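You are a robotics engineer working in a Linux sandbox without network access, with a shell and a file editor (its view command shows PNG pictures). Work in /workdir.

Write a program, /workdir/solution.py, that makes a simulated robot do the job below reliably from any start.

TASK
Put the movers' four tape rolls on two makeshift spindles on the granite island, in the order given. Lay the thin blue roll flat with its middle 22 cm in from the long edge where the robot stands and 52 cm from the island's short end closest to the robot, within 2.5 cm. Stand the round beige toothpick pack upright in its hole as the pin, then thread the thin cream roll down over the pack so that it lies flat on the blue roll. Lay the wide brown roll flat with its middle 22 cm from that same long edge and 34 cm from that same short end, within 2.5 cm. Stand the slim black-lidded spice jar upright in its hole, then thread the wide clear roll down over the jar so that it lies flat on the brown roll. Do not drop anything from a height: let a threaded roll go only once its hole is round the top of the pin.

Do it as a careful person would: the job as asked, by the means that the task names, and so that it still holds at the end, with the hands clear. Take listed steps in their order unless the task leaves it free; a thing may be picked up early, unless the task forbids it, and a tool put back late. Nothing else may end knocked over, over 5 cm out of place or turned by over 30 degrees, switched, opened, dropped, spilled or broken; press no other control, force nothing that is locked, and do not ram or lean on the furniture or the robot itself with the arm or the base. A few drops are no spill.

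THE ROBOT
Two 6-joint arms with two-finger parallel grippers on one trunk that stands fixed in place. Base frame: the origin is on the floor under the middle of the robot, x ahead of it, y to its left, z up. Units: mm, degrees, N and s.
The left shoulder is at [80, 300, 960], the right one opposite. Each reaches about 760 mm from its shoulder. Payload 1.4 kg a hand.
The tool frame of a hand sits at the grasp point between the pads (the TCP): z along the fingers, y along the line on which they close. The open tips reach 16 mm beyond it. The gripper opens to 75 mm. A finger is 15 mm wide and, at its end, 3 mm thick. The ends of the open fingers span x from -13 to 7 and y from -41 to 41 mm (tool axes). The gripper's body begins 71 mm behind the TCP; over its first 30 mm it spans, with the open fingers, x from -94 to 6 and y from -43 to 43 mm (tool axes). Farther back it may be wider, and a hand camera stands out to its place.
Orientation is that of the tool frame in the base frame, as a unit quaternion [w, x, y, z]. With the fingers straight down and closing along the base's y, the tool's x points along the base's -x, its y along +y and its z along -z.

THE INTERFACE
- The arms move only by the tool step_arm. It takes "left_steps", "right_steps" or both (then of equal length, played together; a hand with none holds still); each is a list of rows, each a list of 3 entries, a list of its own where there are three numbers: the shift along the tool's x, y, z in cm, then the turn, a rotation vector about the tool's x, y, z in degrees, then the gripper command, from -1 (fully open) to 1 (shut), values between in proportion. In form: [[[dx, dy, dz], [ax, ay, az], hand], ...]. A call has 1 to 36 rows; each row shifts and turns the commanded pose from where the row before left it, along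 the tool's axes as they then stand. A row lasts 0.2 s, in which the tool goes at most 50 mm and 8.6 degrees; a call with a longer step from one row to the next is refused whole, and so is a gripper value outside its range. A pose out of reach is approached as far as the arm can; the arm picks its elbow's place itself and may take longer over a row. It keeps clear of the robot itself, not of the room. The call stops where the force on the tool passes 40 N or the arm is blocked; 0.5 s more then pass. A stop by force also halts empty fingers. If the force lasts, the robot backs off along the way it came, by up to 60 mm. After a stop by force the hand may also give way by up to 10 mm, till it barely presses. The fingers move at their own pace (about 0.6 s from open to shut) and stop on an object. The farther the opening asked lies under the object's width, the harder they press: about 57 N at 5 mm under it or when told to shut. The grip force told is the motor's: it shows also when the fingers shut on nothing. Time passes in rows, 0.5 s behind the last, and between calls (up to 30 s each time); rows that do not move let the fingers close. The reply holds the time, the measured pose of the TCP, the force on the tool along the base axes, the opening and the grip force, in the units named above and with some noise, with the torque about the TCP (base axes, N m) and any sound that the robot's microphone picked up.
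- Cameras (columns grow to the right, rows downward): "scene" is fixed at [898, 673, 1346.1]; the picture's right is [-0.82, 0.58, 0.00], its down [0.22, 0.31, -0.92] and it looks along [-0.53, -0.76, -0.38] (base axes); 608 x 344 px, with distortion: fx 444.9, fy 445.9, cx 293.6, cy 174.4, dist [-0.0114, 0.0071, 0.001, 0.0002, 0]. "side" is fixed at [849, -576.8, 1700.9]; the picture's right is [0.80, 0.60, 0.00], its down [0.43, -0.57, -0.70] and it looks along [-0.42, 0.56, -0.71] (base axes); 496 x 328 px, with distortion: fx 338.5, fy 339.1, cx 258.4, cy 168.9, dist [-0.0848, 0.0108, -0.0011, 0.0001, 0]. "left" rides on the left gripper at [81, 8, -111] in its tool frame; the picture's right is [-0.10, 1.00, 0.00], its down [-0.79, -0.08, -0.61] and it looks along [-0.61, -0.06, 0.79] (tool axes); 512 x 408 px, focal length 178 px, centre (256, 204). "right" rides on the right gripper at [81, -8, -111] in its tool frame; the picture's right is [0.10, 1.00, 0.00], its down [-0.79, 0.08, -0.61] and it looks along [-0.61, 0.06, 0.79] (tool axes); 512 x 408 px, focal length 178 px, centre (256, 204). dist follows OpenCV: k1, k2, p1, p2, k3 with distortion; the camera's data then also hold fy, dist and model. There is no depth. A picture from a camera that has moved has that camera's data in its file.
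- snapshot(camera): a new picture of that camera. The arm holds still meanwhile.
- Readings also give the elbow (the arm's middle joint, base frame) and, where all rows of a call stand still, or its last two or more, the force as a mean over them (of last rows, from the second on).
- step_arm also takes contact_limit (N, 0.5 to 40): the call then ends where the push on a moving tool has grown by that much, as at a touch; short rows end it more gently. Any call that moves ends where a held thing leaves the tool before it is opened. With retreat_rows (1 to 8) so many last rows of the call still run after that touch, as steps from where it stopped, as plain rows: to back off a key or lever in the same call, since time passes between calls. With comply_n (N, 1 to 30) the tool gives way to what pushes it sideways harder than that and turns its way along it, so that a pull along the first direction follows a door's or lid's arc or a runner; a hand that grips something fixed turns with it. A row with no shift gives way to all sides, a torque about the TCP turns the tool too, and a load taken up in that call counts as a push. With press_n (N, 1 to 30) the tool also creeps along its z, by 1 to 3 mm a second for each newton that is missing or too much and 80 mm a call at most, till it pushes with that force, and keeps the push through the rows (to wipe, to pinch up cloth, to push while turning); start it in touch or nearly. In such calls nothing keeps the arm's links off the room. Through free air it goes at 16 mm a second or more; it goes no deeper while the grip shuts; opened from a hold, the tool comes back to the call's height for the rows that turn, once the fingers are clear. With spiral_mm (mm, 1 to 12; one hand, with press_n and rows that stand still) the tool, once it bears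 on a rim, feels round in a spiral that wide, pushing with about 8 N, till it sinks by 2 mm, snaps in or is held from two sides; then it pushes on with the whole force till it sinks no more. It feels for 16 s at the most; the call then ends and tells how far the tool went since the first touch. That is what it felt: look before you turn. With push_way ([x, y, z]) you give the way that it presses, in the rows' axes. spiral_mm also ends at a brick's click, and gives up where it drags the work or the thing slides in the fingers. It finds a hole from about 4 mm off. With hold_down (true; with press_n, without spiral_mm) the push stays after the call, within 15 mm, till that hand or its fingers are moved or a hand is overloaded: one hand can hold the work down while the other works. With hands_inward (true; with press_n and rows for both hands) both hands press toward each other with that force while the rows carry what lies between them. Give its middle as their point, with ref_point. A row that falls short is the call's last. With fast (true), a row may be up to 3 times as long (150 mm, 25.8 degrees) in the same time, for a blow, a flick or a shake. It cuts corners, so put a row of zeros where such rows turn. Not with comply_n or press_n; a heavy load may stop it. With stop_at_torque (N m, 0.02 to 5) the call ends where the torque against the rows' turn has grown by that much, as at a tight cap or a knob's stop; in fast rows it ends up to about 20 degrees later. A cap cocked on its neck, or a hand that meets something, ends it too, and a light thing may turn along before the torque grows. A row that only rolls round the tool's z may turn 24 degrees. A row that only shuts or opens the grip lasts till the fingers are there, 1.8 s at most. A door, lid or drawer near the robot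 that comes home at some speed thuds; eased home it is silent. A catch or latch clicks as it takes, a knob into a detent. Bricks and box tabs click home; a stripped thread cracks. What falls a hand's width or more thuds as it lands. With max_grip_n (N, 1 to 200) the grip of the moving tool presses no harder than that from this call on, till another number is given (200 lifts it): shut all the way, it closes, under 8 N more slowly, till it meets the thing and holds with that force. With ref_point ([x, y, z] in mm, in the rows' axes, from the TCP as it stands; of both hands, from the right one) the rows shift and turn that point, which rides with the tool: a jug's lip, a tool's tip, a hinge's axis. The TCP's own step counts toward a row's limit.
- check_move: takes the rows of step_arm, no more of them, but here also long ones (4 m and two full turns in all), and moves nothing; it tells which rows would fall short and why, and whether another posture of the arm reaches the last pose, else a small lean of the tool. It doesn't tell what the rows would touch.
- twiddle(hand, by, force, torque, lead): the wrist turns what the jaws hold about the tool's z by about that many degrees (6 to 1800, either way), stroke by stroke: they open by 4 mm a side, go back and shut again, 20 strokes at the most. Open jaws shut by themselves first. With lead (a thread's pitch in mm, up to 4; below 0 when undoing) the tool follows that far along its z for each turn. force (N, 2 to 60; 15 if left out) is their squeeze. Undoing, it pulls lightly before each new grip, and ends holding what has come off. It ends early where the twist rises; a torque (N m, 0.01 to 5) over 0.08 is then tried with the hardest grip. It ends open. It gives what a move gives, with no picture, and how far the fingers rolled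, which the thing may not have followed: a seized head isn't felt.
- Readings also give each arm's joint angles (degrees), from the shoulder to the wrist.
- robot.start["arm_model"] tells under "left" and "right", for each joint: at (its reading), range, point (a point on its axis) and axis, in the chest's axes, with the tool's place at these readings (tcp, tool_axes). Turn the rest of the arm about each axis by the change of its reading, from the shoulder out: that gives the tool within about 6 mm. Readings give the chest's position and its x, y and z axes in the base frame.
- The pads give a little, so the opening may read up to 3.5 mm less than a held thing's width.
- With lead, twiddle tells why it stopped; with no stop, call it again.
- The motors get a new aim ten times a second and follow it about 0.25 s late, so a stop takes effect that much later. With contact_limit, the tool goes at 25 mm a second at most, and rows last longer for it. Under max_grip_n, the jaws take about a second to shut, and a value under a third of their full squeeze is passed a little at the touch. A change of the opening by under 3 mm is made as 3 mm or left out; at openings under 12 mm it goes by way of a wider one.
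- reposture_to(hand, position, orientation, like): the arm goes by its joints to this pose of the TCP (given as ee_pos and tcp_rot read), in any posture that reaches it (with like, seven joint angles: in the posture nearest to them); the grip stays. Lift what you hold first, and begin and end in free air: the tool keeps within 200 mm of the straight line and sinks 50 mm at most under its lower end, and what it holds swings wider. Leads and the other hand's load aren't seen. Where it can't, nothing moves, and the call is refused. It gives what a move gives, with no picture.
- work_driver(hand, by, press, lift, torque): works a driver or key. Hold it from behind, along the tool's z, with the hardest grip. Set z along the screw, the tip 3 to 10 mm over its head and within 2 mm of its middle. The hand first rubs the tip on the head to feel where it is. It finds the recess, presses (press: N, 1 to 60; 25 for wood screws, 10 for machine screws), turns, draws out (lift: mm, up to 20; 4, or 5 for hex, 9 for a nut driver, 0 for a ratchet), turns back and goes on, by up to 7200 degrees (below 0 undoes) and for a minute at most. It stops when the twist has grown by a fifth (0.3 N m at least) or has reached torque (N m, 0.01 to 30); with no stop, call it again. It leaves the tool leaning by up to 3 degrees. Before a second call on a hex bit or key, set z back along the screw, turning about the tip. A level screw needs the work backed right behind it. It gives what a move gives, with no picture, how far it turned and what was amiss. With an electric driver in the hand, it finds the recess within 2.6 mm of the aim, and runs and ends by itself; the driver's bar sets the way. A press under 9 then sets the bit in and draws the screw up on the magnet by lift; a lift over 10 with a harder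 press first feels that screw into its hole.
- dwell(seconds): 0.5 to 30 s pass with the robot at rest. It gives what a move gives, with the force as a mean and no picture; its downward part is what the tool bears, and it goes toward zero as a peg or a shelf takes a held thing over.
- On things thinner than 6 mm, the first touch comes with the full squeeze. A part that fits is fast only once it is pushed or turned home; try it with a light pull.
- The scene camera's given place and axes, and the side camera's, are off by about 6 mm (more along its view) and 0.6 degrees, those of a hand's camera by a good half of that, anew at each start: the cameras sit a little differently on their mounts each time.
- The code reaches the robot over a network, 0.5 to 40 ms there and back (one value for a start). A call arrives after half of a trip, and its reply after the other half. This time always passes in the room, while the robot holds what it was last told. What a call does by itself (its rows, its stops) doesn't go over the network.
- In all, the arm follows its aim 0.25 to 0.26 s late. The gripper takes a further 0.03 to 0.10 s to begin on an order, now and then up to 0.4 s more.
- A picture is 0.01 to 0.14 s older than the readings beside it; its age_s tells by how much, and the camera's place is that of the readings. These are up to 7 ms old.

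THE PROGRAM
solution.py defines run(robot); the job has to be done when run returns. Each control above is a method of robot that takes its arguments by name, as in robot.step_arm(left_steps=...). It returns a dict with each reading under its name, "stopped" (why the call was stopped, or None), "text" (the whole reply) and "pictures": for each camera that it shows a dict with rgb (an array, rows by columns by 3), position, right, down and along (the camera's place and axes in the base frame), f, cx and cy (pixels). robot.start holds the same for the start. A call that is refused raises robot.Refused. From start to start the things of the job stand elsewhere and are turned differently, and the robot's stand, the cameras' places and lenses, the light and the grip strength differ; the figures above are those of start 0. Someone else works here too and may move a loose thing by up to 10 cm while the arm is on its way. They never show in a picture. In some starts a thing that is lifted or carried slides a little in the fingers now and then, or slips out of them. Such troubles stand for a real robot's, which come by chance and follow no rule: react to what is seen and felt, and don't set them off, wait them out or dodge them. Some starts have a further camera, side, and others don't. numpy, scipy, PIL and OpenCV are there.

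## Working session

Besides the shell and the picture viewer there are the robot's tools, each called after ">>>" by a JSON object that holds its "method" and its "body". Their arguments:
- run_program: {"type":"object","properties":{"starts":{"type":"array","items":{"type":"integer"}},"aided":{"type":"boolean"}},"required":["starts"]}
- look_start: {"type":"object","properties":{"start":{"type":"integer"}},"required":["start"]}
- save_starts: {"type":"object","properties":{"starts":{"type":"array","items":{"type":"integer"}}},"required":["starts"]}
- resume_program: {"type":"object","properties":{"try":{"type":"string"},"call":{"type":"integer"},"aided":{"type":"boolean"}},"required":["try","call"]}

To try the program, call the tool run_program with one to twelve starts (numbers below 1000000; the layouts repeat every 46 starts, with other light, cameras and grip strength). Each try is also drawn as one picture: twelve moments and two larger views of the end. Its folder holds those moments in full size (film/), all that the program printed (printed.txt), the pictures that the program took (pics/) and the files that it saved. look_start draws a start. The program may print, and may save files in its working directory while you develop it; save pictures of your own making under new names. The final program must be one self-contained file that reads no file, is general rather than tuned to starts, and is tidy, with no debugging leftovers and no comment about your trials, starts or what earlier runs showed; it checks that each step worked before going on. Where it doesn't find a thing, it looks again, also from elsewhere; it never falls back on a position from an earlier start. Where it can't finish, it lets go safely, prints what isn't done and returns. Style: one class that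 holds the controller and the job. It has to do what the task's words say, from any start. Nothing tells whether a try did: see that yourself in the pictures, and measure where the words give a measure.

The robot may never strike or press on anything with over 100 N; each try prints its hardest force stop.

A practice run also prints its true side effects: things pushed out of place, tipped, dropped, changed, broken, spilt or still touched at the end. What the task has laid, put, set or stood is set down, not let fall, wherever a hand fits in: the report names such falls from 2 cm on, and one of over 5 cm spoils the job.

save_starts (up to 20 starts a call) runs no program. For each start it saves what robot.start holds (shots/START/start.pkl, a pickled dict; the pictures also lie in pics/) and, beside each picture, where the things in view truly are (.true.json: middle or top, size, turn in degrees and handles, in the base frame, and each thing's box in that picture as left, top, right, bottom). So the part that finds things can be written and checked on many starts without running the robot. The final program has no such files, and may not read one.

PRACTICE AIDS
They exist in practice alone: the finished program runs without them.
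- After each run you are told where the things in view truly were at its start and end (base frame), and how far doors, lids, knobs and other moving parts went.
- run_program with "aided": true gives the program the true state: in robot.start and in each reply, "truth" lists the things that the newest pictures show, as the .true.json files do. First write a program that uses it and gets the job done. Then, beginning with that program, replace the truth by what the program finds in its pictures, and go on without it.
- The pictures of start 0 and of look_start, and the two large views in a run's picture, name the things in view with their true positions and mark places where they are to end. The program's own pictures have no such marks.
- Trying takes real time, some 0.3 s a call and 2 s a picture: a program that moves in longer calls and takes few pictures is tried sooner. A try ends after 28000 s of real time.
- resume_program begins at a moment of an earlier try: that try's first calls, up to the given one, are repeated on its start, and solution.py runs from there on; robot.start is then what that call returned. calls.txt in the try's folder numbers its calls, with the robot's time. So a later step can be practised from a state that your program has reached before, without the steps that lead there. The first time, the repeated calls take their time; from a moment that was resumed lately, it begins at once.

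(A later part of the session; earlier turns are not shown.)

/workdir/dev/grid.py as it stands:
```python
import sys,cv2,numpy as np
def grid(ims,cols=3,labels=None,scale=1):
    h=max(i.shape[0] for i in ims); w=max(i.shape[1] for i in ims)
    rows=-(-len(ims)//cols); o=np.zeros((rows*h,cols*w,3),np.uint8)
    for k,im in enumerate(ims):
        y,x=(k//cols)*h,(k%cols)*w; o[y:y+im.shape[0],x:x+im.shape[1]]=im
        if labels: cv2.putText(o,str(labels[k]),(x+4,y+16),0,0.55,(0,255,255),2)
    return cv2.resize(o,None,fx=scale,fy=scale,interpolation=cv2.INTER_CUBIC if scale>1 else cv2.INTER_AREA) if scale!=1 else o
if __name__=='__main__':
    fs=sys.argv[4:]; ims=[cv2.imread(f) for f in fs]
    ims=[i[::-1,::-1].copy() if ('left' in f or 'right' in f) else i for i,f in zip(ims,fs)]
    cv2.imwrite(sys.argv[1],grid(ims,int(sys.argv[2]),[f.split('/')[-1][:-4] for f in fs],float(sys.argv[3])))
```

```bash
cd /workdir/runs; for r in 027_start7 027_start15; do echo == $r; awk '/PICK clear/{f=1} f' $r/notes.txt | cut -c1-250 | head -75; done
```

```text
== 027_start7
PICK clear left cost 82 tilt 47 off [ -1.8 -44.6  43.1] at [624.2 314.5 914. ] to [585.6  94.  962. ] wall aside True t=192.4 call 197
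  #36 look left pick:1093 H[-1.8 -1.4 10.3 -0.4 -3.1  1.4] clear[4.4 0.  0. ]t0 | clear:0.87/0.69/1 brown:0.80/0.70/1 jar:0.50/0.69/1 blue- cream- pack-
  steer 7 miss[-0.8  0.1 -1.5] ang 0.4 lag[0.2 1.7 5.6] F[-3.0, -0.2, -2.1] w45.5
  #37 look left pick:1099 H[-1.6 -2.1  9.8 -0.4 -3.   1.3] clear[4.5 0.1 0. ]t0 | clear:0.77/0.59/0 brown:0.59/0.73/0 jar:0.36/0.68/1 blue- cream- pack-
  steer 5 miss[-0.   0.4 -0.5] ang 0.2 lag[-0.   2.  -5.6] F[0.6, -1.0, 1.3] w45.5
  #38 look left close_in:1077 H[-1.4 -2.5 10.5 -0.4 -2.9  1.2] clear[4.5 0.1 0. ]t0 | clear:0.68/0.56/0 brown:0.49/0.74/1 jar:0.41/0.72/0 blue- cream- pack-
  CLOSE past 11.7 plan 43.1 47.0 true 43.2 47.1
  jaws 0 21.7 52.5
  steer 3 miss[0.8 0.2 0.4] ang 0.8 lag[6.5 2.1 8.8] F[-6.9, -0.5, -4.4] w21.6
  #39 look left carry:1134 H[-1.6 -2.5  9.7 -0.4 -2.9  1.3] clear[5.5 0.4 0. ]t1 | clear:0.70/0.56/0 brown:0.59/0.67/0 jar:0.29/0.71/0 blue- cream- pack-
  #40 look left <genexpr>:1159<<genexpr>:1160 H[-2.5 -2.2  8.  -0.4 -3.1  1.7] brown[ 4.9  0.3 -0.3]t0 clear[ 3.9  1.3 -0.5]t4 | clear:0.67/0.60/0 cream:0.78/0.70/0 brown:0.45/0.62/3 blue:0.63/0.72/1 jar:0.63/0.70/0 pack:0.50/0.70/3
  steer 5 miss[ 0.6 -0.1 -0.6] ang 0.6 lag[ 5.9  1.6 22.9] F[-0.2, -0.5, -3.6] w21.6
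  #41 look left lower:1165<put:1180 H[-3.2 -3.7  8.  -0.3 -3.1  1.8] clear[ 4.8  1.5 -0.4]t1 | clear:0.67/0.50/0 cream:0.79/0.71/1 brown:0.42/0.50/3 blue:0.64/0.63/0 jar:0.62/0.69/0 pack:0.51/0.68/1
  steer 2 miss[-0.4 -0.1  1.1] ang 0.5 lag[ 7.1  1.8 19.5] F[8.4, -4.1, 1.0] w21.6
  #42 look left lower:1172<put:1180 H[-3.5 -4.1  8.6 -0.4 -3.   1.8] clear[4.1 1.9 0.5]t1 | clear:0.68/0.49/0 cream:0.82/0.71/0 brown:0.38/0.65/2 blue:0.64/0.58/1 jar:0.61/0.68/0 pack:0.39/0.66/2
  RELEASE clear [-250.2 -172.     5.5] tilt 0.5
  REPLY 238 {'stopped': None, 'clock': 233.1, 'left hand out of reach, approached as far as the arm can': "row 1 (row 1: the arm can't take that pose from this posture; short by 0.0 mm and 4.0 degrees)"}
  jaws 36 35.6 0.0
  steer 5 miss[-0.1 -1.1 -1.9] ang 0.5 lag[ 0.  -1.1  1.2] F[5.2, -1.6, 2.2] w35.6
  resync
  #43 look left release:1192<release:1301 H[-2.5 -2.2  9.1 -0.6 -3.2  1.6] clear[ 5.4  0.8 -1.1]t0 | clear:0.86/0.63/1 cream:0.77/0.70/1 blue:0.57/0.81/0 jar:0.61/0.67/0 brown- pack:0.53/0.67/3
  LIES clear [-252.7 -172.2   -1.1] False
PICK clear left cost 56 tilt 82 off [-52.   20.5  26.2] at [581.4  94.8 960.9] to [834.1 267.  942. ] faces aside True t=240.8 call 247
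  #44 look left pick:1093 H[-8.8 -0.6 14.2  2.4 -0.8  2.1] clear[ 5.7  1.  -0.2]t0 | clear:0.78/0.75/10 brown:0.46/0.76/3 cream:0.61/0.72/3 jar:0.38/0.61/3 blue:0.46/0.54/1 pack:0.25/0.69/2
  steer 1 miss[-0.   0.6 -0.1] ang 1.1 lag[ 2.8 -1.1  2.8] F[-2.5, 1.0, 2.0] w74.6
  #45 look left pick:1099 H[-8.9  1.5 19.4 -0.9  0.3  0.8] clear[6.5 1.3 0.8]t0 | clear:0.66/0.47/8 brown:0.26/0.60/2 cream:0.70/0.64/4 blue:0.53/0.64/1 pack:0.15/0.39/-1! jar- pack?:0.16/0.46/-1!
  steer 5 miss[-0.  -0.3 -0.9] ang 0.8 lag[ 1.8 -0.8 -2.6] F[-2.7, 1.8, 1.0] w74.6
  #46 look left close_in:1077 H[-9.   1.9 18.2 -1.1  0.5  0.9] clear[6.3 1.5 1.1]t0 | clear:0.61/0.48/0 brown:0.30/0.59/1 cream:0.48/0.67/0 blue:0.43/0.55/1 pack- jar-
  CLOSE past 15.9 plan 26.2 82.0 true 72.9 83.1
  jaws 0 48.6 52.0
  steer 5 miss[ 0.6 -0.2  2. ] ang 0.2 lag[ 2.3 -1.2 31.3] F[0.5, 0.2, -3.7] w48.6
  #47 look left carry:1134 H[-9.3  1.6 16.9 -1.8  0.4  1.2] clear[9.1 1.5 1.8]t0 | clear:0.62/0.40/1 brown:0.53/0.54/3 cream:0.53/0.68/1 pack:0.25/0.57/1 blue- jar-
  #48 look left <genexpr>:1159<<genexpr>:1160 H[-8.  -2.3 12.5 -2.4  0.6  1.5] jar[ 6.4  0.5 -0.2]t0 clear[ 7.7  0.1 -2.1]t11 | clear:0.70/0.55/5 jar:0.57/0.69/1 brown:0.50/0.76/2 cream- blue- pack-
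  steer 8 miss[ 0.9  0.  -1.3] ang 0.4 lag[ 0.9  0.2 32.4] F[-6.3, 0.0, -3.3] w48.6
  #49 look left lower:1165<hook:1122 H[-8.  -1.7 12.6 -2.3  0.7  1.6] clear[ 7.6 -0.9 -0.9]t7 | clear:0.67/0.62/1 jar:0.54/0.68/1 brown- blue- cream- pack-
  steer 10 miss[-0.1 -0.8  0.7] ang 0.9 lag[ 4.   1.1 18.7] F[-8.1, 0.3, 0.5] w48.6
  #50 look left lower:1172<hook:1122 H[-8.1 -0.6 14.1 -2.4  0.8  1.8] clear[ 7.  -0.5 -1.1]t7 | clear:0.64/0.54/1 jar:0.33/0.81/1 blue- cream- pack- brown-
  steer 3 miss[ 61.7 -23.3  -2.9] ang 1.3 lag[ 2.4  4.2 40.2] F[8.7, -0.6, -2.7] w48.6
  steer 0 miss[-14.9   5.7   0. ] ang 0.0 lag[ 2.4  4.2 40.2] F[8.7, -0.6, -2.7] w48.6
  steer 0 miss[  0.    0.  -89.3] ang 0.0 lag[ 2.4  4.2 40.2] F[8.7, -0.6, -2.7] w48.6
  #51 look left hook:1128<carry:1136 H[-9.7 -0.2 13.8 -2.4  0.9  1.7] jar[ 4.   3.4 -0.3]t0 clear[ 5.   1.8 -0.7]t8 | clear:0.64/0.63/0 jar:0.36/0.72/3 brown- blue- cream- pack-
  #52 look left <genexpr>:1159<<genexpr>:1160 H[-10.6   0.3  14.9  -3.5   0.8   1.8] brown[ 4.7  0.3 -0.4]t0 jar[69.4 28.3 27.7]t90 clear[ 3.4 -0.1 -0.4]t11 | clear:0.66/0.45/1 brown:0.45/0.37/5 cream:0.58/0.69/0 blue- pack:0.29/0.55/1 jar-
  steer 3 miss[-0.2  0.2  1.1] ang 0.6 lag[ 3.  -1.1 16. ] F[0.5, 0.6, 0.6] w48.6
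  #53 look left lower:1165<put:1180 H[-11.6   1.   15.1  -4.    1.1   1.9] jar[69.  28.4 27.7]t90 clear[ 2.4 -0.4  0.4]t8 | clear:0.68/0.47/1 brown:0.44/0.45/3 cream:0.67/0.68/0 pack:0.39/0.68/0 blue- jar-
  steer 8 miss[ 0.5 -0.2  2.9] ang 1.5 lag[-0.5 -0.1  0.8] F[1.6, -1.1, 0.9] w48.5
  #54 look left lower:1172<put:1180 H[-11.4   1.3  15.1  -4.    1.    1.7] jar[69.  28.4 27.7]t90 clear[ 2.8 -0.1 -0.4]t8 | clear:0.66/0.44/0 brown:0.42/0.52/0 cream:0.64/0.74/0 blue:0.45/0.75/0 pack:0.33/0.69/0 jar-
  RELEASE clear [-232.8 -179.5    6.8] tilt 6.6
  jaws 78 74.5 0.0
  steer 3 miss[-0.4  0.2 -0.9] ang 0.3 lag[-0.5 -0.6  5.8] F[1.7, 0.0, -1.7] w74.5
  #55 look left release:1192<release:1301 H[-11.4   1.6  14.6  -3.8   0.8   1.4] jar[69.1 28.5 27.7]t90 clear[4.7 0.8 0.8]t0 | clear:0.81/0.64/0 cream:0.77/0.71/0 brown:0.27/0.61/1 blue:0.58/0.74/0 pack:0.28/0.63/1 jar-
  LIES clear [-233.1 -179.7    0.8] False
PICK clear left cost 58 tilt 82 off [-52.   20.3  26.2] at [586.   94.7 962.8] to [819.1 274.5 942. ] faces aside True t=324.8 call 325
  #56 look left pick:1093 H[-11.9   1.4  14.8  -3.7   0.7   1.5] jar[69.1 28.5 27.7]t90 clear[4.3 1.3 0.8]t0 | clear:0.81/0.66/1 cream:0.71/0.67/0 brown:0.27/0.63/1 blue:0.53/0.75/0 pack:0.28/0.65/0 jar-
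  steer 1 miss[0.4 1.3 1.4] ang 1.0 lag[ 2.7 -1.3  3.4] F[-3.6, 1.0, 1.8] w74.5
  #57 look left pick:1099 H[-11.7   1.5  15.6  -3.6   0.7   1.6] jar[69.1 28.5 27.7]t90 clear[4.3 1.3 0.7]t0 | clear:0.70/0.60/0 brown:0.28/0.63/0 cream:0.69/0.64/0 blue:0.52/0.63/0 pack:0.14/0.40/-1! jar- pack?:0.14/0.51/-1!
  steer 4 miss[-0.   0.5  0.4] ang 0.2 lag[ 1.7 -1.1 -1.2] F[-2.9, 1.3, 0.0] w74.5
  #58 look left close_in:1077 H[-10.4   2.2  15.7  -3.5   0.8   1.6] jar[69.2 28.4 27.7]t90 clear[4.3 1.4 0.8]t0 | clear:0.63/0.56/0 brown:0.34/0.59/0 cream:0.54/0.65/0 blue:0.40/0.56/0 pack- jar-
  CLOSE past 16.2 plan 26.2 82.0 true 75.6 82.0
  jaws 0 49.1 52.6
  steer 5 miss[ 0.5 -0.3  1. ] ang 0.3 lag[ 2.6 -1.1 33.4] F[2.4, -0.8, -3.6] w49.1
  #59 look left carry:1134 H[-10.5   2.1  15.   -3.2   0.8   1.6] jar[69.2 28.5 27.7]t90 clear[6.6 1.8 1.7]t1 | clear:0.64/0.54/1 brown:0.49/0.53/1 cream:0.55/0.66/0 pack:0.30/0.60/0 blue- jar-
  #60 look left <genexpr>:1159<<genexpr>:1160 H[-7.6  1.3 13.8 -2.9  0.9  1.6] jar[69.2 28.5 27.7]t90 clear[7.2 2.5 1. ]t13 | clear:0.69/0.62/6 brown:0.71/0.80/0 jar:0.14/0.12/-1! cream- blue- pack- jar?:0.18/0.16/-1!
  #61 look scene <genexpr>:1159<<genexpr>:1160 H[ 3.8 -1.6 -0.2  0.1 -0.3  0.1] jar[69.1 28.4 27.7]t90 clear[ 6.2  2.2 -0. ]t13 | brown:0.81/0.67/1 clear:0.86/0.61/0 cream:0.72/0.69/1 blue:0.54/0.69/0 jar:0.09/0.20/-1! pack:0.55/0.58/2 jar?:0.16/0.24
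  #62 look side <genexpr>:1159<<genexpr>:1160 H[ 1.3  1.2  0.2  0.2 -0.2 -0.1] jar[69.1 28.4 27.7]t90 clear[ 6.4  0.8 -0.1]t13 | clear:0.49/0.49/1 brown:0.67/0.59/0 cream:0.69/0.66/0 blue:0.42/0.71/0 jar:0.14/0.15/-1! pack:0.51/0.58/0 jar?:0.20/0.30/
Setback: the place for the clear is not as it was
  steer 1 miss[ 0.   0.  -0.4] ang 0.0 lag[ 5.3 -0.1 19.2] F[5.1, -0.6, 2.5] w49.1
  #63 look left recover:1206 H[-8.3 -0.1 12.8 -2.7  1.   1.6] jar[69.1 28.4 27.7]t90 clear[ 6.1  0.6 -0.6]t13 | clear:0.66/0.58/0 brown:0.69/0.76/0 jar:0.06/0.10/-1! cream- blue- pack- jar?:0.18/0.14/-1!
  resync
  #64 look left <genexpr>:1159<<genexpr>:1160 H[-9.5 -0.6 15.1 -3.1  0.5  1.3] brown[ 5.2  0.2 -0.5]t0 jar[69.2 28.5 27.7]t90 clear[ 4.7  0.6 -0.1]t11 | clear:0.68/0.61/1 brown:0.48/0.59/1 cream:0.61/0.68/0 blue- pack:0.43/0.62/0 jar-
  steer 6 miss[ 1.1 -0.3  1. ] ang 0.9 lag[ 3.1 -0.6 16. ] F[1.1, -1.3, 0.7] w49.1
  #65 look left lower:1165<put:1180 H[-10.1  -0.8  14.9  -3.3   0.6   1.2] jar[69.2 28.5 27.7]t90 clear[3.9 0.1 0.5]t9 | clear:0.69/0.59/0 brown:0.45/0.45/1 cream:0.68/0.68/0 blue:0.43/0.79/0 pack:0.44/0.71/1 jar-
  steer 8 miss[ 1.  -1.2  2.7] ang 1.3 lag[ 0.1  2.7 -3. ] F[1.4, -0.5, 1.2] w49.1
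  #66 look left lower:1172<put:1180 H[-10.   -0.4  15.3  -3.4   0.6   1.2] jar[69.2 28.5 27.7]t90 clear[4.  0.4 1. ]t8 | clear:0.66/0.61/0 brown:0.44/0.57/0 cream:0.68/0.73/0 blue:0.50/0.79/0 pack:0.40/0.65/0 jar-
  RELEASE clear [-232.8 -180.1    7.2] tilt 6.6
  jaws 79 75.0 0.1
== 027_start15
PICK clear left cost 107 tilt 50 off [-15.6 -41.8  42.6] at [623.2 130.  913.9] to [465.1 -37.7 914. ] wall aside True t=185.8 call 196
  #36 look left pick:1093 H[-7.7 -3.1 11.2  1.4 -4.2 -1. ] clear[ 2.7 -0.7 -0.1]t0 | clear:0.84/0.62/13 brown:0.74/0.52/5 cream:0.66/0.67/1 blue:0.40/0.65/0 jar:0.53/0.70/4 pack:0.21/0.59/1
  steer 2 miss[-0.3  0.1 -0.3] ang 0.3 lag[ 1.6 -0.9 -5.4] F[-0.1, -0.4, 1.1] w46.1
  #37 look left pick:1099 H[-8.3 -4.1 10.7  0.7 -4.1 -0.6] clear[ 2.9 -0.5 -0.1]t0 | clear:0.77/0.61/2 brown:0.67/0.57/1 cream:0.58/0.58/1 jar:0.48/0.73/1 blue:0.37/0.68/1 pack:0.13/0.34/-1! pack?:0.12/0.38/-1!
  steer 4 miss[ 0.4 -0.2  1.7] ang 0.9 lag[ 0.3  2.3 -9.5] F[0.7, -0.4, 2.0] w46.1
  #38 look left close_in:1077 H[-7.7 -4.6 11.6  0.6 -4.1 -0.6] clear[ 2.9 -0.4 -0.1]t0 | clear:0.66/0.53/1 brown:0.60/0.49/1 cream:0.42/0.48/1 blue:0.36/0.61/0 jar:0.28/0.48/0 pack:0.15/0.46/-1!
  CLOSE past 13.0 plan 43.1 47.0 true 45.4 47.3
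  jaws 0 18.6 56.2
  steer 4 miss[ 1.  -0.3  0.9] ang 0.8 lag[ 7.6 -0.4 17. ] F[-4.8, 1.6, -4.6] w18.6
  #39 look left carry:1134 H[-9.8 -3.6 10.4  0.7 -4.  -0.6] clear[2.6 0.2 0.3]t1 | clear:0.71/0.50/0 brown:0.68/0.55/1 cream:0.63/0.54/0 blue:0.38/0.68/0 jar:0.41/0.69/1 pack:0.09/0.36/-1!
  #40 look left <genexpr>:1159<<genexpr>:1160 H[-9.3 -3.3  8.7  1.4 -3.9 -0.5] clear[ 4.4  3.3 -0.5]t4 | clear:0.73/0.62/0 cream:0.41/0.46/1 jar:0.57/0.75/1 blue:0.36/0.67/0 pack- brown-
  steer 1 miss[-0.1  1.   0.5] ang 1.2 lag[ 5.2 -5.4 16. ] F[3.6, -3.7, -0.1] w18.6
  #41 look left lower:1165<put:1180 H[-9.4 -2.8  8.9  1.4 -3.8 -0.7] clear[ 3.6  3.1 -1.5]t1 | clear:0.73/0.58/0 blue:0.44/0.69/0 jar:0.56/0.74/0 cream:0.43/0.52/0 pack- brown-
  steer 4 miss[ 0.  -0.   1.4] ang 0.7 lag[ 6.3 -4.4  7.3] F[0.0, -1.0, -0.5] w18.6
  #42 look left lower:1172<put:1180 H[-9.6 -2.6  9.1  1.4 -3.8 -0.6] clear[ 4.1  3.9 -1.4]t1 | clear:0.73/0.51/0 brown:0.06/0.27/-1! jar:0.56/0.72/0 blue:0.37/0.63/0 cream:0.25/0.35/-1! pack-
  RELEASE clear [-344.9 -148.3  -46.4] tilt 0.5
  jaws 33 32.5 0.1
  steer 3 miss[ 1.2 -0.8  0.5] ang 0.3 lag[-1.7  0.8  7.9] F[2.3, -0.9, 0.4] w32.5
  #43 look left release:1192<release:1301 H[-10.2  -4.3  10.4   1.4  -4.   -0.8] clear[ 3.6  2.6 -1. ]t0 | clear:0.85/0.66/0 brown:0.60/0.51/3 cream:0.75/0.63/1 blue:0.47/0.75/0 jar:0.60/0.72/1 pack:0.11/0.48/-1! pack?:0.10/0.54/-1!
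  LIES clear [-347.  -150.2  -49. ] False
PICK clear right cost 82 tilt 44 off [-26.6  35.8  43.6] at [463.4 -39.3 913. ] to [ 587.6 -103.6  962. ] wall aside True t=229.8 call 237
  #44 look right pick:1093 H[ 1.9 -3.  -4.2  1.9  1.7 -0.3] clear[ 2.4  3.2 -0.8]t0 | clear:0.87/0.67/2 brown:0.78/0.60/1 jar:0.27/0.70/0 blue- pack- cream-
  steer 5 miss[ 0.1 -0.2 -0. ] ang 0.4 lag[1.6 0.1 3.5] F[1.9, 2.1, -0.2] w46.4
  #45 look right pick:1099 H[ 1.4 -1.5 -5.2  1.7  2.  -0.2] clear[ 1.9  3.1 -0.9]t0 | clear:0.86/0.66/1 brown:0.80/0.66/1 jar:0.44/0.75/1 blue- cream- pack-
  steer 4 miss[ 0.3 -0.4  1.4] ang 0.3 lag[ 0.8  0.3 -5.6] F[0.2, 0.6, 2.1] w46.4
  #46 look right close_in:1077 H[ 1.9 -2.1 -5.3  1.7  1.9 -0.3] clear[ 2.2  2.9 -1.2]t0 | clear:0.80/0.53/0 brown:0.74/0.67/1 jar:0.48/0.75/0 blue- pack- cream-
  CLOSE past 10.5 plan 44.0 41.0 true 44.3 41.1
  jaws 0 20.3 55.9
  steer 3 miss[ 0.9 -0.1 -0.6] ang 0.8 lag[5.7 4.4 9.6] F[-3.0, -2.0, -4.2] w20.3
  #47 look right carry:1134 H[ 1.  -1.9 -5.3  1.6  2.  -0.2] clear[2.2 2.1 0.3]t1 | clear:0.79/0.53/1 brown:0.81/0.66/1 blue- jar- cream- pack-
  #48 look right <genexpr>:1159<<genexpr>:1160 H[-1.   0.5 -4.3  1.7  1.7 -0.6] brown[ 2.4 -0.4 -0.2]t0 clear[1.9 0.9 0.3]t2 | clear:0.78/0.51/0 brown:0.60/0.63/1 cream:0.56/0.76/0 pack:0.57/0.58/4 blue- jar:0.27/0.71/1
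  steer 6 miss[-0.9  0.4  0.9] ang 0.5 lag[ 3.9  1.4 18.5] F[7.5, 2.5, 0.7] w20.3
  #49 look right lower:1165<put:1180 H[-0.9 -0.6 -5.3  2.   1.6 -0.5] clear[1.8 1.3 0.7]t1 | clear:0.77/0.47/0 brown:0.57/0.59/2 cream:0.63/0.75/1 pack:0.56/0.63/2 blue- jar:0.37/0.75/1
  steer 2 miss[ 0.2 -0.2  0.8] ang 0.7 lag[ 4.8  2.3 19. ] F[7.7, 2.4, 1.6] w20.3
  #50 look right lower:1172<put:1180 H[-0.8 -1.4 -5.6  2.1  1.5 -0.5] clear[1.7 0.5 0.3]t1 | clear:0.79/0.54/0 cream:0.59/0.74/1 brown:0.58/0.69/0 blue:0.44/0.55/1 pack:0.48/0.58/2 jar:0.38/0.63/0
  RELEASE clear [-223.7 -214.4    4.3] tilt 1.0
  jaws 34 34.2 0.1
  steer 2 miss[-3.5 -0.8  0.7] ang 0.7 lag[ 0.1  1.  -2.2] F[-3.2, -1.6, -1.5] w34.2
  #51 look right release:1192<release:1301 H[-1.9 -1.2 -3.7  2.1  1.4 -0.4] clear[ 1.6  0.6 -0.4]t0 | clear:0.90/0.64/0 cream:0.74/0.78/0 brown:0.47/0.69/1 pack:0.59/0.57/4 jar:0.54/0.67/0 blue-
  LIES clear [-225.8 -215.5   -0.4] False
PICK clear left cost 58 tilt 82 off [-44.2  34.1  26.2] at [ 585.5 -104.9  961.6] to [811.3 110.5 942. ] faces aside True t=278.2 call 282
  #52 look left pick:1093 H[-8.1  0.5 17.8 -2.1 -2.6 -2.2] clear[ 2.7  0.5 -0.8]t0 | clear:0.76/0.59/20 brown:0.44/0.68/3 cream:0.50/0.55/5 blue- pack:0.05/0.36/-1! jar-
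  steer 1 miss[ 1.  -0.6  1.2] ang 0.5 lag[ 1.9 -3.  -0.2] F[-4.0, 4.0, 0.2] w74.5
  #53 look left pick:1099 H[-12.8   1.4  16.8  -2.5  -2.1  -2. ] clear[ 2.8  0.4 -0.2]t0 | clear:0.66/0.48/4 brown:0.42/0.69/3 cream:0.37/0.42/0 blue:0.37/0.68/1 pack- jar-
  steer 4 miss[ 0.  -0.4  1. ] ang 1.2 lag[ 2.1 -1.  -4.9] F[-7.1, 5.9, 1.9] w74.5
  #54 look left close_in:1077 H[-16.1   0.6  15.3  -2.5  -1.9  -1.7] clear[2.6 0.4 0.6]t0 | clear:0.57/0.44/5 brown:0.26/0.59/3 cream- blue- pack- jar-
  steer 1 miss[-0.6 -1.   0. ] ang 1.2 lag[ 2.8  0.1 -5.1] F[-3.3, 2.2, 0.4] w74.5
  #55 look left close_in:1077 H[-16.6   0.4  15.5  -2.7  -1.8  -1.4] clear[2.6 0.5 0.8]t0 | clear:0.54/0.45/1 brown:0.24/0.59/1 cream- blue- pack- jar-
  CLOSE past 15.8 plan 26.2 82.0 true 75.0 83.1
  jaws 0 49.0 55.6
  steer 3 miss[ -0.2   0.6 -17.6] ang 3.5 lag[ 3.8 -2.4 40.9] F[0.7, -1.3, -4.4] w49.0
  #56 look left carry:1134 H[-16.5   0.4  14.8  -2.8  -1.8  -1.3] clear[2.7 0.4 1.5]t4 | clear:0.59/0.43/0 brown:0.43/0.50/1 cream- blue- pack- jar-
  #57 look left <genexpr>:1159<<genexpr>:1160 H[-18.1   0.7  13.6  -3.   -1.6  -0.8] jar[ 3.8 -1.7 -0.1]t0 clear[ 5.1 -2.2  0.7]t12 | clear:0.64/0.44/1 jar:0.63/0.62/1 brown- pack- cream- blue-
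  steer 2 miss[-5.6  0.7  1.6] ang 1.2 lag[ 4.   1.2 22.7] F[3.5, -1.9, 0.9] w48.7
  #58 look left lower:1165<hook:1122 H[-20.2   0.8  14.   -3.2  -1.5  -0.6] clear[ 4.3 -2.   0.5]t9 | clear:0.63/0.56/1 jar:0.62/0.63/1 brown- pack- cream- blue-
  steer 1 miss[-8.   1.8  0.2] ang 1.0 lag[ 4.2  1.2 22.6] F[-0.3, -0.5, 0.5] w48.7
  #59 look left lower:1165<hook:1122 H[-20.8   1.   13.7  -3.3  -1.5  -0.5] clear[ 2.7 -1.6  1.2]t9 | clear:0.61/0.50/0 jar:0.61/0.62/0 brown- pack- cream- blue-
  steer 1 miss[-8.9  2.2  0.1] ang 0.9 lag[ 4.3  0.9 22.5] F[-0.7, 0.1, -1.2] w48.7
  #60 look left lower:1165<hook:1122 H[-21.3   1.1  13.7  -3.4  -1.5  -0.4] clear[ 2.2 -2.2  1.6]t9 | clear:0.61/0.49/0 jar:0.60/0.62/0 brown- pack- cream- blue-
  steer 1 miss[-9.   2.4  1.4] ang 0.7 lag[ 4.7  0.3 21.5] F[-1.6, 0.1, -0.5] w48.7
  #61 look left lower:1165<hook:1122 H[-21.6   1.2  14.3  -3.5  -1.4  -0.4] clear[ 1.9 -2.   2.1]t9 | clear:0.61/0.57/0 jar:0.61/0.64/0 brown- pack- cream- blue-
  steer 1 miss[-8.9  2.7  0.8] ang 0.3 lag[ 3.9 -0.2 20.9] F[-11.7, 1.8, -2.7] w49.0
  #62 look left lower:1165<hook:1122 H[-21.9   1.4  14.5  -3.6  -1.4  -0.4] clear[ 1.2 -1.8  2.7]t9 | clear:0.61/0.54/0 jar:0.61/0.62/0 brown- pack- cream- blue-
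Setback: the clear does not line up
  steer 1 miss[ 0.   0.1 -0.1] ang 0.0 lag[ 4.  -0.1 20.8] F[-1.9, 0.0, -0.2] w49.0
  #63 look left recover:1206 H[-21.9   1.4  14.4  -3.6  -1.4  -0.3] clear[ 1.1 -1.6  2.5]t9 | clear:0.61/0.49/0 jar:0.59/0.63/0 brown- pack- cream- blue-
  resync
  #64 look left <genexpr>:1159<<genexpr>:1160 H[-18.7   0.6  16.   -4.4  -1.1  -0.4] brown[ 3.1 -0.4 -0.3]t0 jar[ 68.7 -18.8  28. ]t90 clear[-2.3  2.   5.6]t13 | clear:0.61/0.49/3 brown:0.47/0.48/3 cream:0.40/0.50/0 blue- pack- jar-
  steer 1 miss[0.9 0.6 1.5] ang 0.8 lag[ 2.6 -1.9 13.7] F[0.4, 0.0, 0.4] w49.0
  #65 look left lower:1165<put:1180 H[-19.1   0.7  15.2  -4.6  -1.   -0.4] jar[ 68.7 -18.8  28. ]t90 clear[-2.   2.2  3.5]t11 | clear:0.61/0.44/2 brown:0.47/0.51/1 cream:0.45/0.48/0 blue- pack- jar-
  steer 8 miss[ 2.1 -1.3  5.2] ang 1.8 lag[ -3.6   1.5 -19.8] F[-2.9, 2.2, -1.1] w48.7
  #66 look left lower:1172<put:1180 H[-17.9   0.5  14.4  -4.7  -1.2  -0.7] jar[ 68.7 -18.8  28. ]t90 clear[0.9 1.9 1.2]t8 | clear:0.62/0.40/0 brown:0.47/0.61/1 cream:0.49/0.50/0 blue- pack- jar-
  RELEASE clear [-220.2 -215.7    8.3] tilt 6.8
  jaws 79 74.8 0.0
  steer 5 miss[ 0.5 -0.3 -0.2] ang 1.2 lag[1.6 0.9 9.7] F[0.0, 0.9, -0.9] w74.8
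```

```bash
cd /workdir/runs; awk '$1>=294 && $1<=335' 027_start15/moves.txt | cut -c1-200; echo; awk '$1>=258 && $1<=305' 027_start7/moves.txt | cut -c1-200
```

```text
294 297.3 left aim [557.  -73.6 967.4] at [554.9 -72.6 972.3] [43.3, 39.2, 0.0, 102.1, -41.7, 98.4, -90.6] [-7.1, 5.9, 1.9] 74.5
295 298.1 left aim [557.  -73.6 967.4] at [554.8 -72.7 972.5] [43.3, 39.2, 0.0, 102.1, -41.7, 98.4, -90.6] [-4.0, 3.2, 2.1] 74.5
297 299.2 left aim [560.3 -72.3 968.4] at [557.5 -72.4 973.5] [43.0, 39.4, 0.0, 101.6, -41.4, 98.0, -90.7] [-3.3, 2.2, 0.4] 74.5
298 299.9 left aim [560.3 -72.3 968.4] at [557.5 -72.4 973.5] [43.0, 39.4, 0.0, 101.6, -41.4, 98.0, -90.7] [-3.5, 2.4, 0.8] 74.5
300 301.5 left aim [560.3 -72.3 968.4] at [558.5 -73.2 973.4] [43.0, 39.5, 0.0, 101.2, -41.1, 98.0, -90.8] [-2.5, 1.0, 1.5] 49.0
301 302.6 left aim [560.3 -72.3 985.9] at [558.6 -72.8 975.8] [42.9, 38.8, 0.0, 100.6, -38.8, 97.9, -90.8] [0.9, -1.2, -3.9] 49.0
302 303.9 left aim [ 560.2  -72.7 1014. ] at [556.6 -70.9 983.1] [42.9, 36.3, 0.0, 99.3, -31.2, 97.9, -90.8] [-0.6, -1.6, -4.4] 49.0
303 305.0 left aim [ 562.1  -75.  1031.7] at [558.3 -72.6 990.8] [42.9, 36.1, 0.0, 98.6, -31.6, 97.9, -90.8] [0.7, -1.3, -4.4] 49.0
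304 305.7 left aim [ 562.1  -75.  1031.7] at [558.2 -72.8 990.8] [42.9, 36.1, 0.0, 98.6, -31.6, 97.9, -90.8] [-0.7, 0.1, -3.7] 49.0
306 310.4 left aim [ 770.1  135.9 1086.8] at [ 766.5  134.6 1061.8] [14.0, 59.4, 0.0, 32.7, 19.1, 79.0, -97.8] [0.7, 0.0, 0.8] 49.0
307 311.1 left aim [ 770.1  135.9 1086.8] at [ 766.7  134.6 1063.7] [14.1, 59.4, 0.0, 32.6, 18.9, 79.0, -97.8] [9.3, -3.1, 1.7] 49.0
308 311.8 left aim [ 770.1  135.9 1086.8] at [ 766.4  134.7 1059.4] [14.0, 59.4, 0.0, 33.1, 18.9, 79.0, -97.8] [8.6, -2.6, 0.3] 48.7
309 312.5 left aim [ 770.1  135.9 1086.8] at [ 766.4  134.7 1059.3] [14.0, 59.4, 0.0, 33.1, 18.9, 79.0, -97.8] [7.6, -2.5, 1.0] 48.7
311 313.7 left aim [ 778.1  135.7 1081.5] at [ 773.7  135.1 1058.5] [13.7, 59.4, 0.0, 36.3, 12.5, 78.2, -97.7] [-6.3, 0.4, -1.9] 48.7
312 314.6 left aim [ 782.2  135.5 1075.8] at [ 778.2  134.3 1053.1] [13.6, 61.8, 0.0, 32.9, 13.6, 78.1, -97.7] [3.5, -1.9, 0.9] 48.7
313 315.3 left aim [ 782.2  135.5 1075.8] at [ 778.2  134.3 1053. ] [13.6, 61.8, 0.0, 32.9, 13.6, 78.1, -97.7] [2.7, -0.7, 1.3] 48.7
315 316.4 left aim [ 782.9  136.4 1073.3] at [ 778.7  135.2 1050.7] [13.5, 61.8, 0.0, 33.6, 12.9, 78.0, -97.7] [-0.3, -0.5, 0.5] 48.7
316 317.2 left aim [ 782.9  136.4 1073.3] at [ 778.7  135.2 1050.7] [13.5, 61.8, 0.0, 33.6, 12.9, 78.0, -97.7] [-0.5, 0.5, -0.6] 48.7
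318 318.3 left aim [ 783.1  136.1 1073.1] at [ 778.8  135.2 1050.6] [13.5, 61.9, 0.0, 33.4, 13.0, 78.0, -97.7] [-0.7, 0.1, -1.2] 48.7
319 319.0 left aim [ 783.1  136.1 1073.1] at [ 778.8  135.2 1050.5] [13.5, 61.9, 0.0, 33.4, 13.0, 78.0, -97.7] [-1.5, 1.1, -0.5] 48.7
321 320.2 left aim [ 783.7  135.6 1072.6] at [ 779.   135.3 1051.1] [13.5, 61.7, 0.0, 33.7, 12.6, 78.0, -97.7] [-1.6, 0.1, -0.5] 48.7
322 320.9 left aim [ 783.7  135.6 1072.6] at [ 779.   135.3 1051.1] [13.5, 61.7, 0.0, 33.7, 12.6, 78.0, -97.7] [-1.6, 0.0, 0.2] 48.7
324 322.0 left aim [ 783.6  135.2 1070.6] at [ 779.7  135.4 1049.7] [13.5, 61.9, 0.0, 33.8, 12.2, 78.0, -97.7] [-11.7, 1.8, -2.7] 49.0
325 322.7 left aim [ 783.6  135.2 1070.6] at [ 779.6  135.2 1049.9] [13.5, 61.9, 0.0, 33.8, 12.2, 78.0, -97.7] [-2.6, -0.4, 0.1] 49.0
327 323.9 left aim [ 783.6  135.2 1070.6] at [ 779.6  135.3 1049.8] [13.5, 61.9, 0.0, 33.8, 12.2, 78.0, -97.7] [-1.9, 0.0, -0.2] 49.0
328 324.6 left aim [ 783.6  135.2 1070.6] at [ 779.6  135.3 1049.7] [13.5, 61.9, 0.0, 33.8, 12.2, 78.0, -97.7] [-1.8, 0.6, -0.8] 49.0
330 329.4 left aim [ 566.2  -79.8 1028. ] at [ 562.9  -78.7 1013.2] [44.7, 36.2, 0.0, 85.0, -9.3, 104.7, -88.9] [0.0, -0.7, 0.3] 49.0
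332 330.8 left aim [ 566.2  -79.8 1028. ] at [ 562.7  -78.5 1012.8] [44.7, 36.2, 0.0, 85.1, -9.3, 104.7, -88.9] [1.2, -0.6, -0.3] 49.0
334 332.2 left aim [ 566.   -80.8 1014.6] at [ 563.4  -78.9 1000.9] [44.7, 37.2, 0.0, 87.8, -14.7, 104.7, -88.5] [0.4, 0.0, 0.4] 49.0
335 332.9 left aim [ 566.   -80.8 1014.6] at [ 563.4  -78.9 1000.8] [44.7, 37.2, 0.0, 87.8, -14.7, 104.7, -88.5] [-0.2, -0.5, 0.9] 49.0

258 261.0 left aim [541.2 114.  968.3] at [539.4 115.1 971.6] [27.9, 22.8, 0.0, 132.9, -57.8, 96.0, -88.4] [-3.3, 1.6, 0.3] 74.6
259 261.9 left aim [540.9 113.2 966.1] at [539.1 114.  968.7] [28.0, 23.1, 0.0, 132.9, -57.8, 96.0, -88.4] [-2.7, 1.8, 1.0] 74.6
260 262.6 left aim [540.9 113.2 966.1] at [539.1 114.  968.7] [28.0, 23.1, 0.0, 132.9, -57.8, 96.0, -88.4] [-2.6, 1.5, 1.3] 74.6
262 264.3 left aim [540.9 113.2 966.1] at [540.1 112.9 971.1] [28.1, 23.3, 0.0, 132.8, -58.6, 96.0, -88.2] [-2.3, 1.3, 2.9] 48.6
263 265.4 left aim [540.9 113.2 983.6] at [539.4 114.3 974.9] [28.0, 21.3, 0.0, 132.2, -54.3, 96.0, -88.2] [-1.0, 0.3, -3.3] 48.6
264 266.7 left aim [ 541.6  111.8 1010.7] at [537.2 114.2 980.7] [28.3, 18.3, 0.0, 131.1, -47.5, 96.4, -88.1] [-0.7, 0.4, -4.6] 48.6
265 267.8 left aim [ 544.5  110.5 1028.5] at [540.6 112.5 994.9] [28.1, 17.7, 0.0, 130.3, -48.4, 95.9, -88.0] [1.0, 0.7, -4.1] 48.6
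266 268.7 left aim [ 544.   110.9 1036.4] at [ 541.1  112.3 1001.7] [28.1, 17.4, 0.0, 130.2, -49.3, 95.9, -88.2] [0.7, 0.2, -4.3] 48.6
267 269.6 left aim [ 543.   111.5 1039.4] at [ 540.7  112.7 1008.1] [28.1, 16.6, 0.0, 130.3, -49.3, 95.9, -88.2] [0.5, 0.2, -3.7] 48.6
268 270.4 left aim [ 543.   111.5 1039.4] at [ 540.7  112.7 1008.1] [28.1, 16.6, 0.0, 130.3, -49.3, 95.9, -88.2] [1.3, -0.5, -4.7] 48.6
270 275.0 left aim [ 790.2  271.7 1084.7] at [ 786.3  270.  1059.4] [5.0, 59.6, 0.0, 34.2, 14.7, 86.3, -89.6] [-12.9, 0.4, -4.3] 48.6
271 275.7 left aim [ 790.2  271.7 1084.7] at [ 787.   270.  1067.7] [5.0, 59.6, 0.0, 33.2, 14.7, 86.4, -89.6] [4.6, -0.4, 1.4] 48.6
272 276.4 left aim [ 790.2  271.7 1084.7] at [ 787.   270.  1067.5] [5.0, 59.6, 0.0, 33.3, 14.7, 86.4, -89.6] [4.2, -0.7, 2.2] 48.6
274 277.6 left aim [ 792.1  275.8 1076.1] at [ 788.1  274.1 1042.4] [4.5, 58.0, 0.0, 42.5, 6.6, 85.7, -89.7] [-9.4, 0.4, -3.3] 48.6
275 278.5 left aim [ 796.1  279.6 1080.5] at [ 792.2  278.9 1054.3] [4.1, 58.3, 0.0, 41.8, 4.3, 85.5, -89.7] [-7.0, 0.2, -2.0] 48.6
276 279.4 left aim [ 795.3  278.3 1079.5] at [ 792.1  277.9 1054.9] [4.1, 58.2, 0.0, 42.0, 4.0, 85.5, -89.7] [-3.6, -0.6, -0.8] 48.6
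277 280.3 left aim [ 794.5  278.1 1077.6] at [ 792.1  277.7 1055.4] [4.2, 58.0, 0.0, 42.6, 3.2, 85.5, -89.7] [1.8, 0.5, 0.2] 48.6
278 281.2 left aim [ 793.6  278.3 1074.1] at [ 791.3  278.2 1046.8] [4.1, 57.7, 0.0, 44.8, 1.8, 85.5, -89.7] [2.3, -0.3, -1.0] 48.6
279 282.1 left aim [ 793.6  277.8 1075.9] at [ 791.5  277.8 1046.8] [4.2, 57.8, 0.0, 44.6, 1.9, 85.5, -89.7] [-3.2, -0.1, -1.6] 48.6
280 283.1 left aim [ 793.5  277.6 1078.5] at [ 791.7  277.5 1047. ] [4.2, 57.9, 0.0, 44.4, 2.0, 85.5, -89.7] [-4.4, 0.4, -2.8] 48.6
281 284.0 left aim [ 793.1  277.9 1082.4] at [ 792.2  277.7 1050. ] [4.2, 58.0, 0.0, 43.4, 2.7, 85.5, -89.7] [-6.3, 0.0, -3.3] 48.6
282 284.7 left aim [ 793.1  277.9 1082.4] at [ 792.2  277.7 1050.1] [4.2, 58.0, 0.0, 43.4, 2.7, 85.5, -89.7] [-5.8, 0.5, -3.7] 48.6
284 285.9 left aim [ 793.1  277.9 1073.5] at [ 791.2  277.4 1046.6] [4.2, 57.6, 0.0, 45.2, 1.2, 85.5, -89.7] [11.6, -1.5, -0.2] 48.6
285 287.0 left aim [ 794.1  278.1 1060.9] at [ 791.   278.3 1038.8] [4.1, 57.3, 0.0, 47.7, -1.3, 85.5, -89.7] [1.5, 0.2, 0.2] 48.6
286 288.1 left aim [ 795.1  277.3 1047.4] at [ 791.2  277.5 1030.9] [4.2, 57.5, 0.0, 49.5, -3.6, 85.5, -89.7] [0.2, -0.4, -0.2] 48.6
287 289.2 left aim [ 795.7  277.2 1033.9] at [ 792.3  277.2 1016.9] [4.2, 58.3, 0.0, 51.3, -6.1, 85.5, -89.7] [0.1, -0.7, 0.7] 48.6
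288 290.4 left aim [ 795.3  277.5 1023.2] at [ 791.7  277.7 1004. ] [4.2, 58.6, 0.0, 53.4, -8.3, 85.5, -89.7] [1.4, 0.1, 0.0] 48.6
289 291.3 left aim [ 795.6  277.2 1014.3] at [792.4 277.1 995.7] [4.2, 59.3, 0.0, 53.9, -9.6, 85.5, -89.7] [0.0, -0.2, 0.2] 48.6
290 292.2 left aim [ 795.2  277.5 1005.5] at [792.3 277.5 987.1] [4.2, 59.8, 0.0, 55.1, -11.4, 85.5, -89.7] [2.4, -0.9, 0.3] 48.6
291 293.1 left aim [794.8 277.3 996.7] at [791.1 277.3 976.8] [4.2, 60.1, 0.0, 56.7, -13.1, 85.5, -89.7] [-5.5, 1.1, 0.7] 48.6
292 294.0 left aim [795.9 277.3 989.4] at [792.  277.  970.5] [4.2, 60.8, 0.0, 56.9, -14.2, 85.5, -89.7] [0.5, 0.3, 0.2] 48.6
293 295.0 left aim [795.9 277.6 980.6] at [791.9 276.5 961.9] [4.2, 61.5, 0.0, 57.6, -15.5, 85.5, -89.7] [-8.1, 0.3, 0.5] 48.6
294 295.7 left aim [795.9 277.6 980.6] at [792.2 277.1 961. ] [4.2, 61.6, 0.0, 57.5, -15.5, 85.5, -89.7] [-1.2, -0.1, -0.4] 48.6
296 296.8 left aim [786.9 280.7 980.6] at [783.5 279.3 940.8] [4.1, 60.9, 0.0, 62.6, -18.6, 85.5, -89.8] [12.1, -0.7, -4.3] 48.6
297 297.9 left aim [779.  284.3 992.8] at [777.4 281.3 953.2] [3.8, 58.0, 0.0, 65.5, -18.8, 84.9, -89.8] [8.4, -1.1, -3.5] 48.6
298 299.1 left aim [767.  289.5 998.3] at [764.6 285.3 958.1] [3.4, 54.3, 0.0, 71.2, -20.5, 84.4, -89.8] [8.7, -0.6, -2.7] 48.6
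299 299.8 left aim [767.  289.5 998.3] at [764.6 285.4 958.1] [3.4, 54.2, 0.0, 71.2, -20.5, 84.4, -89.8] [8.0, -1.0, -3.4] 48.6
301 304.7 left aim [ 545.2  113.6 1037.6] at [ 543.1  113.2 1009.2] [28.5, 13.0, 0.0, 122.8, -27.8, 97.8, -86.3] [4.4, -1.5, -2.8] 48.6
302 305.4 left aim [ 545.2  113.6 1037.6] at [ 543.1  113.2 1009.1] [28.5, 13.0, 0.0, 122.8, -27.8, 97.8, -86.3] [4.0, -2.6, -1.5] 48.6
304 306.6 left aim [ 548.7  112.1 1028.9] at [ 545.3  113.  1014.6] [29.0, 13.8, 0.0, 123.4, -32.3, 100.0, -85.6] [0.6, 0.8, 0.4] 48.6
305 307.7 left aim [ 549.3  111.  1018.2] at [ 546.5  111.9 1001.8] [29.1, 15.7, 0.0, 124.1, -34.4, 100.0, -85.6] [0.3, -0.6, 2.0] 48.6
```

```bash
cd /workdir/dev; export OMP_NUM_THREADS=1; python v.py 027_start7 46 49 50 51 >/dev/null; python -c "
import cv2; im=cv2.imread('../view/a.png'); cv2.imwrite('../view/a.png',cv2.resize(im,None,fx=.75,fy=.75,interpolation=cv2.INTER_AREA))"
```

```text
(no output)
```

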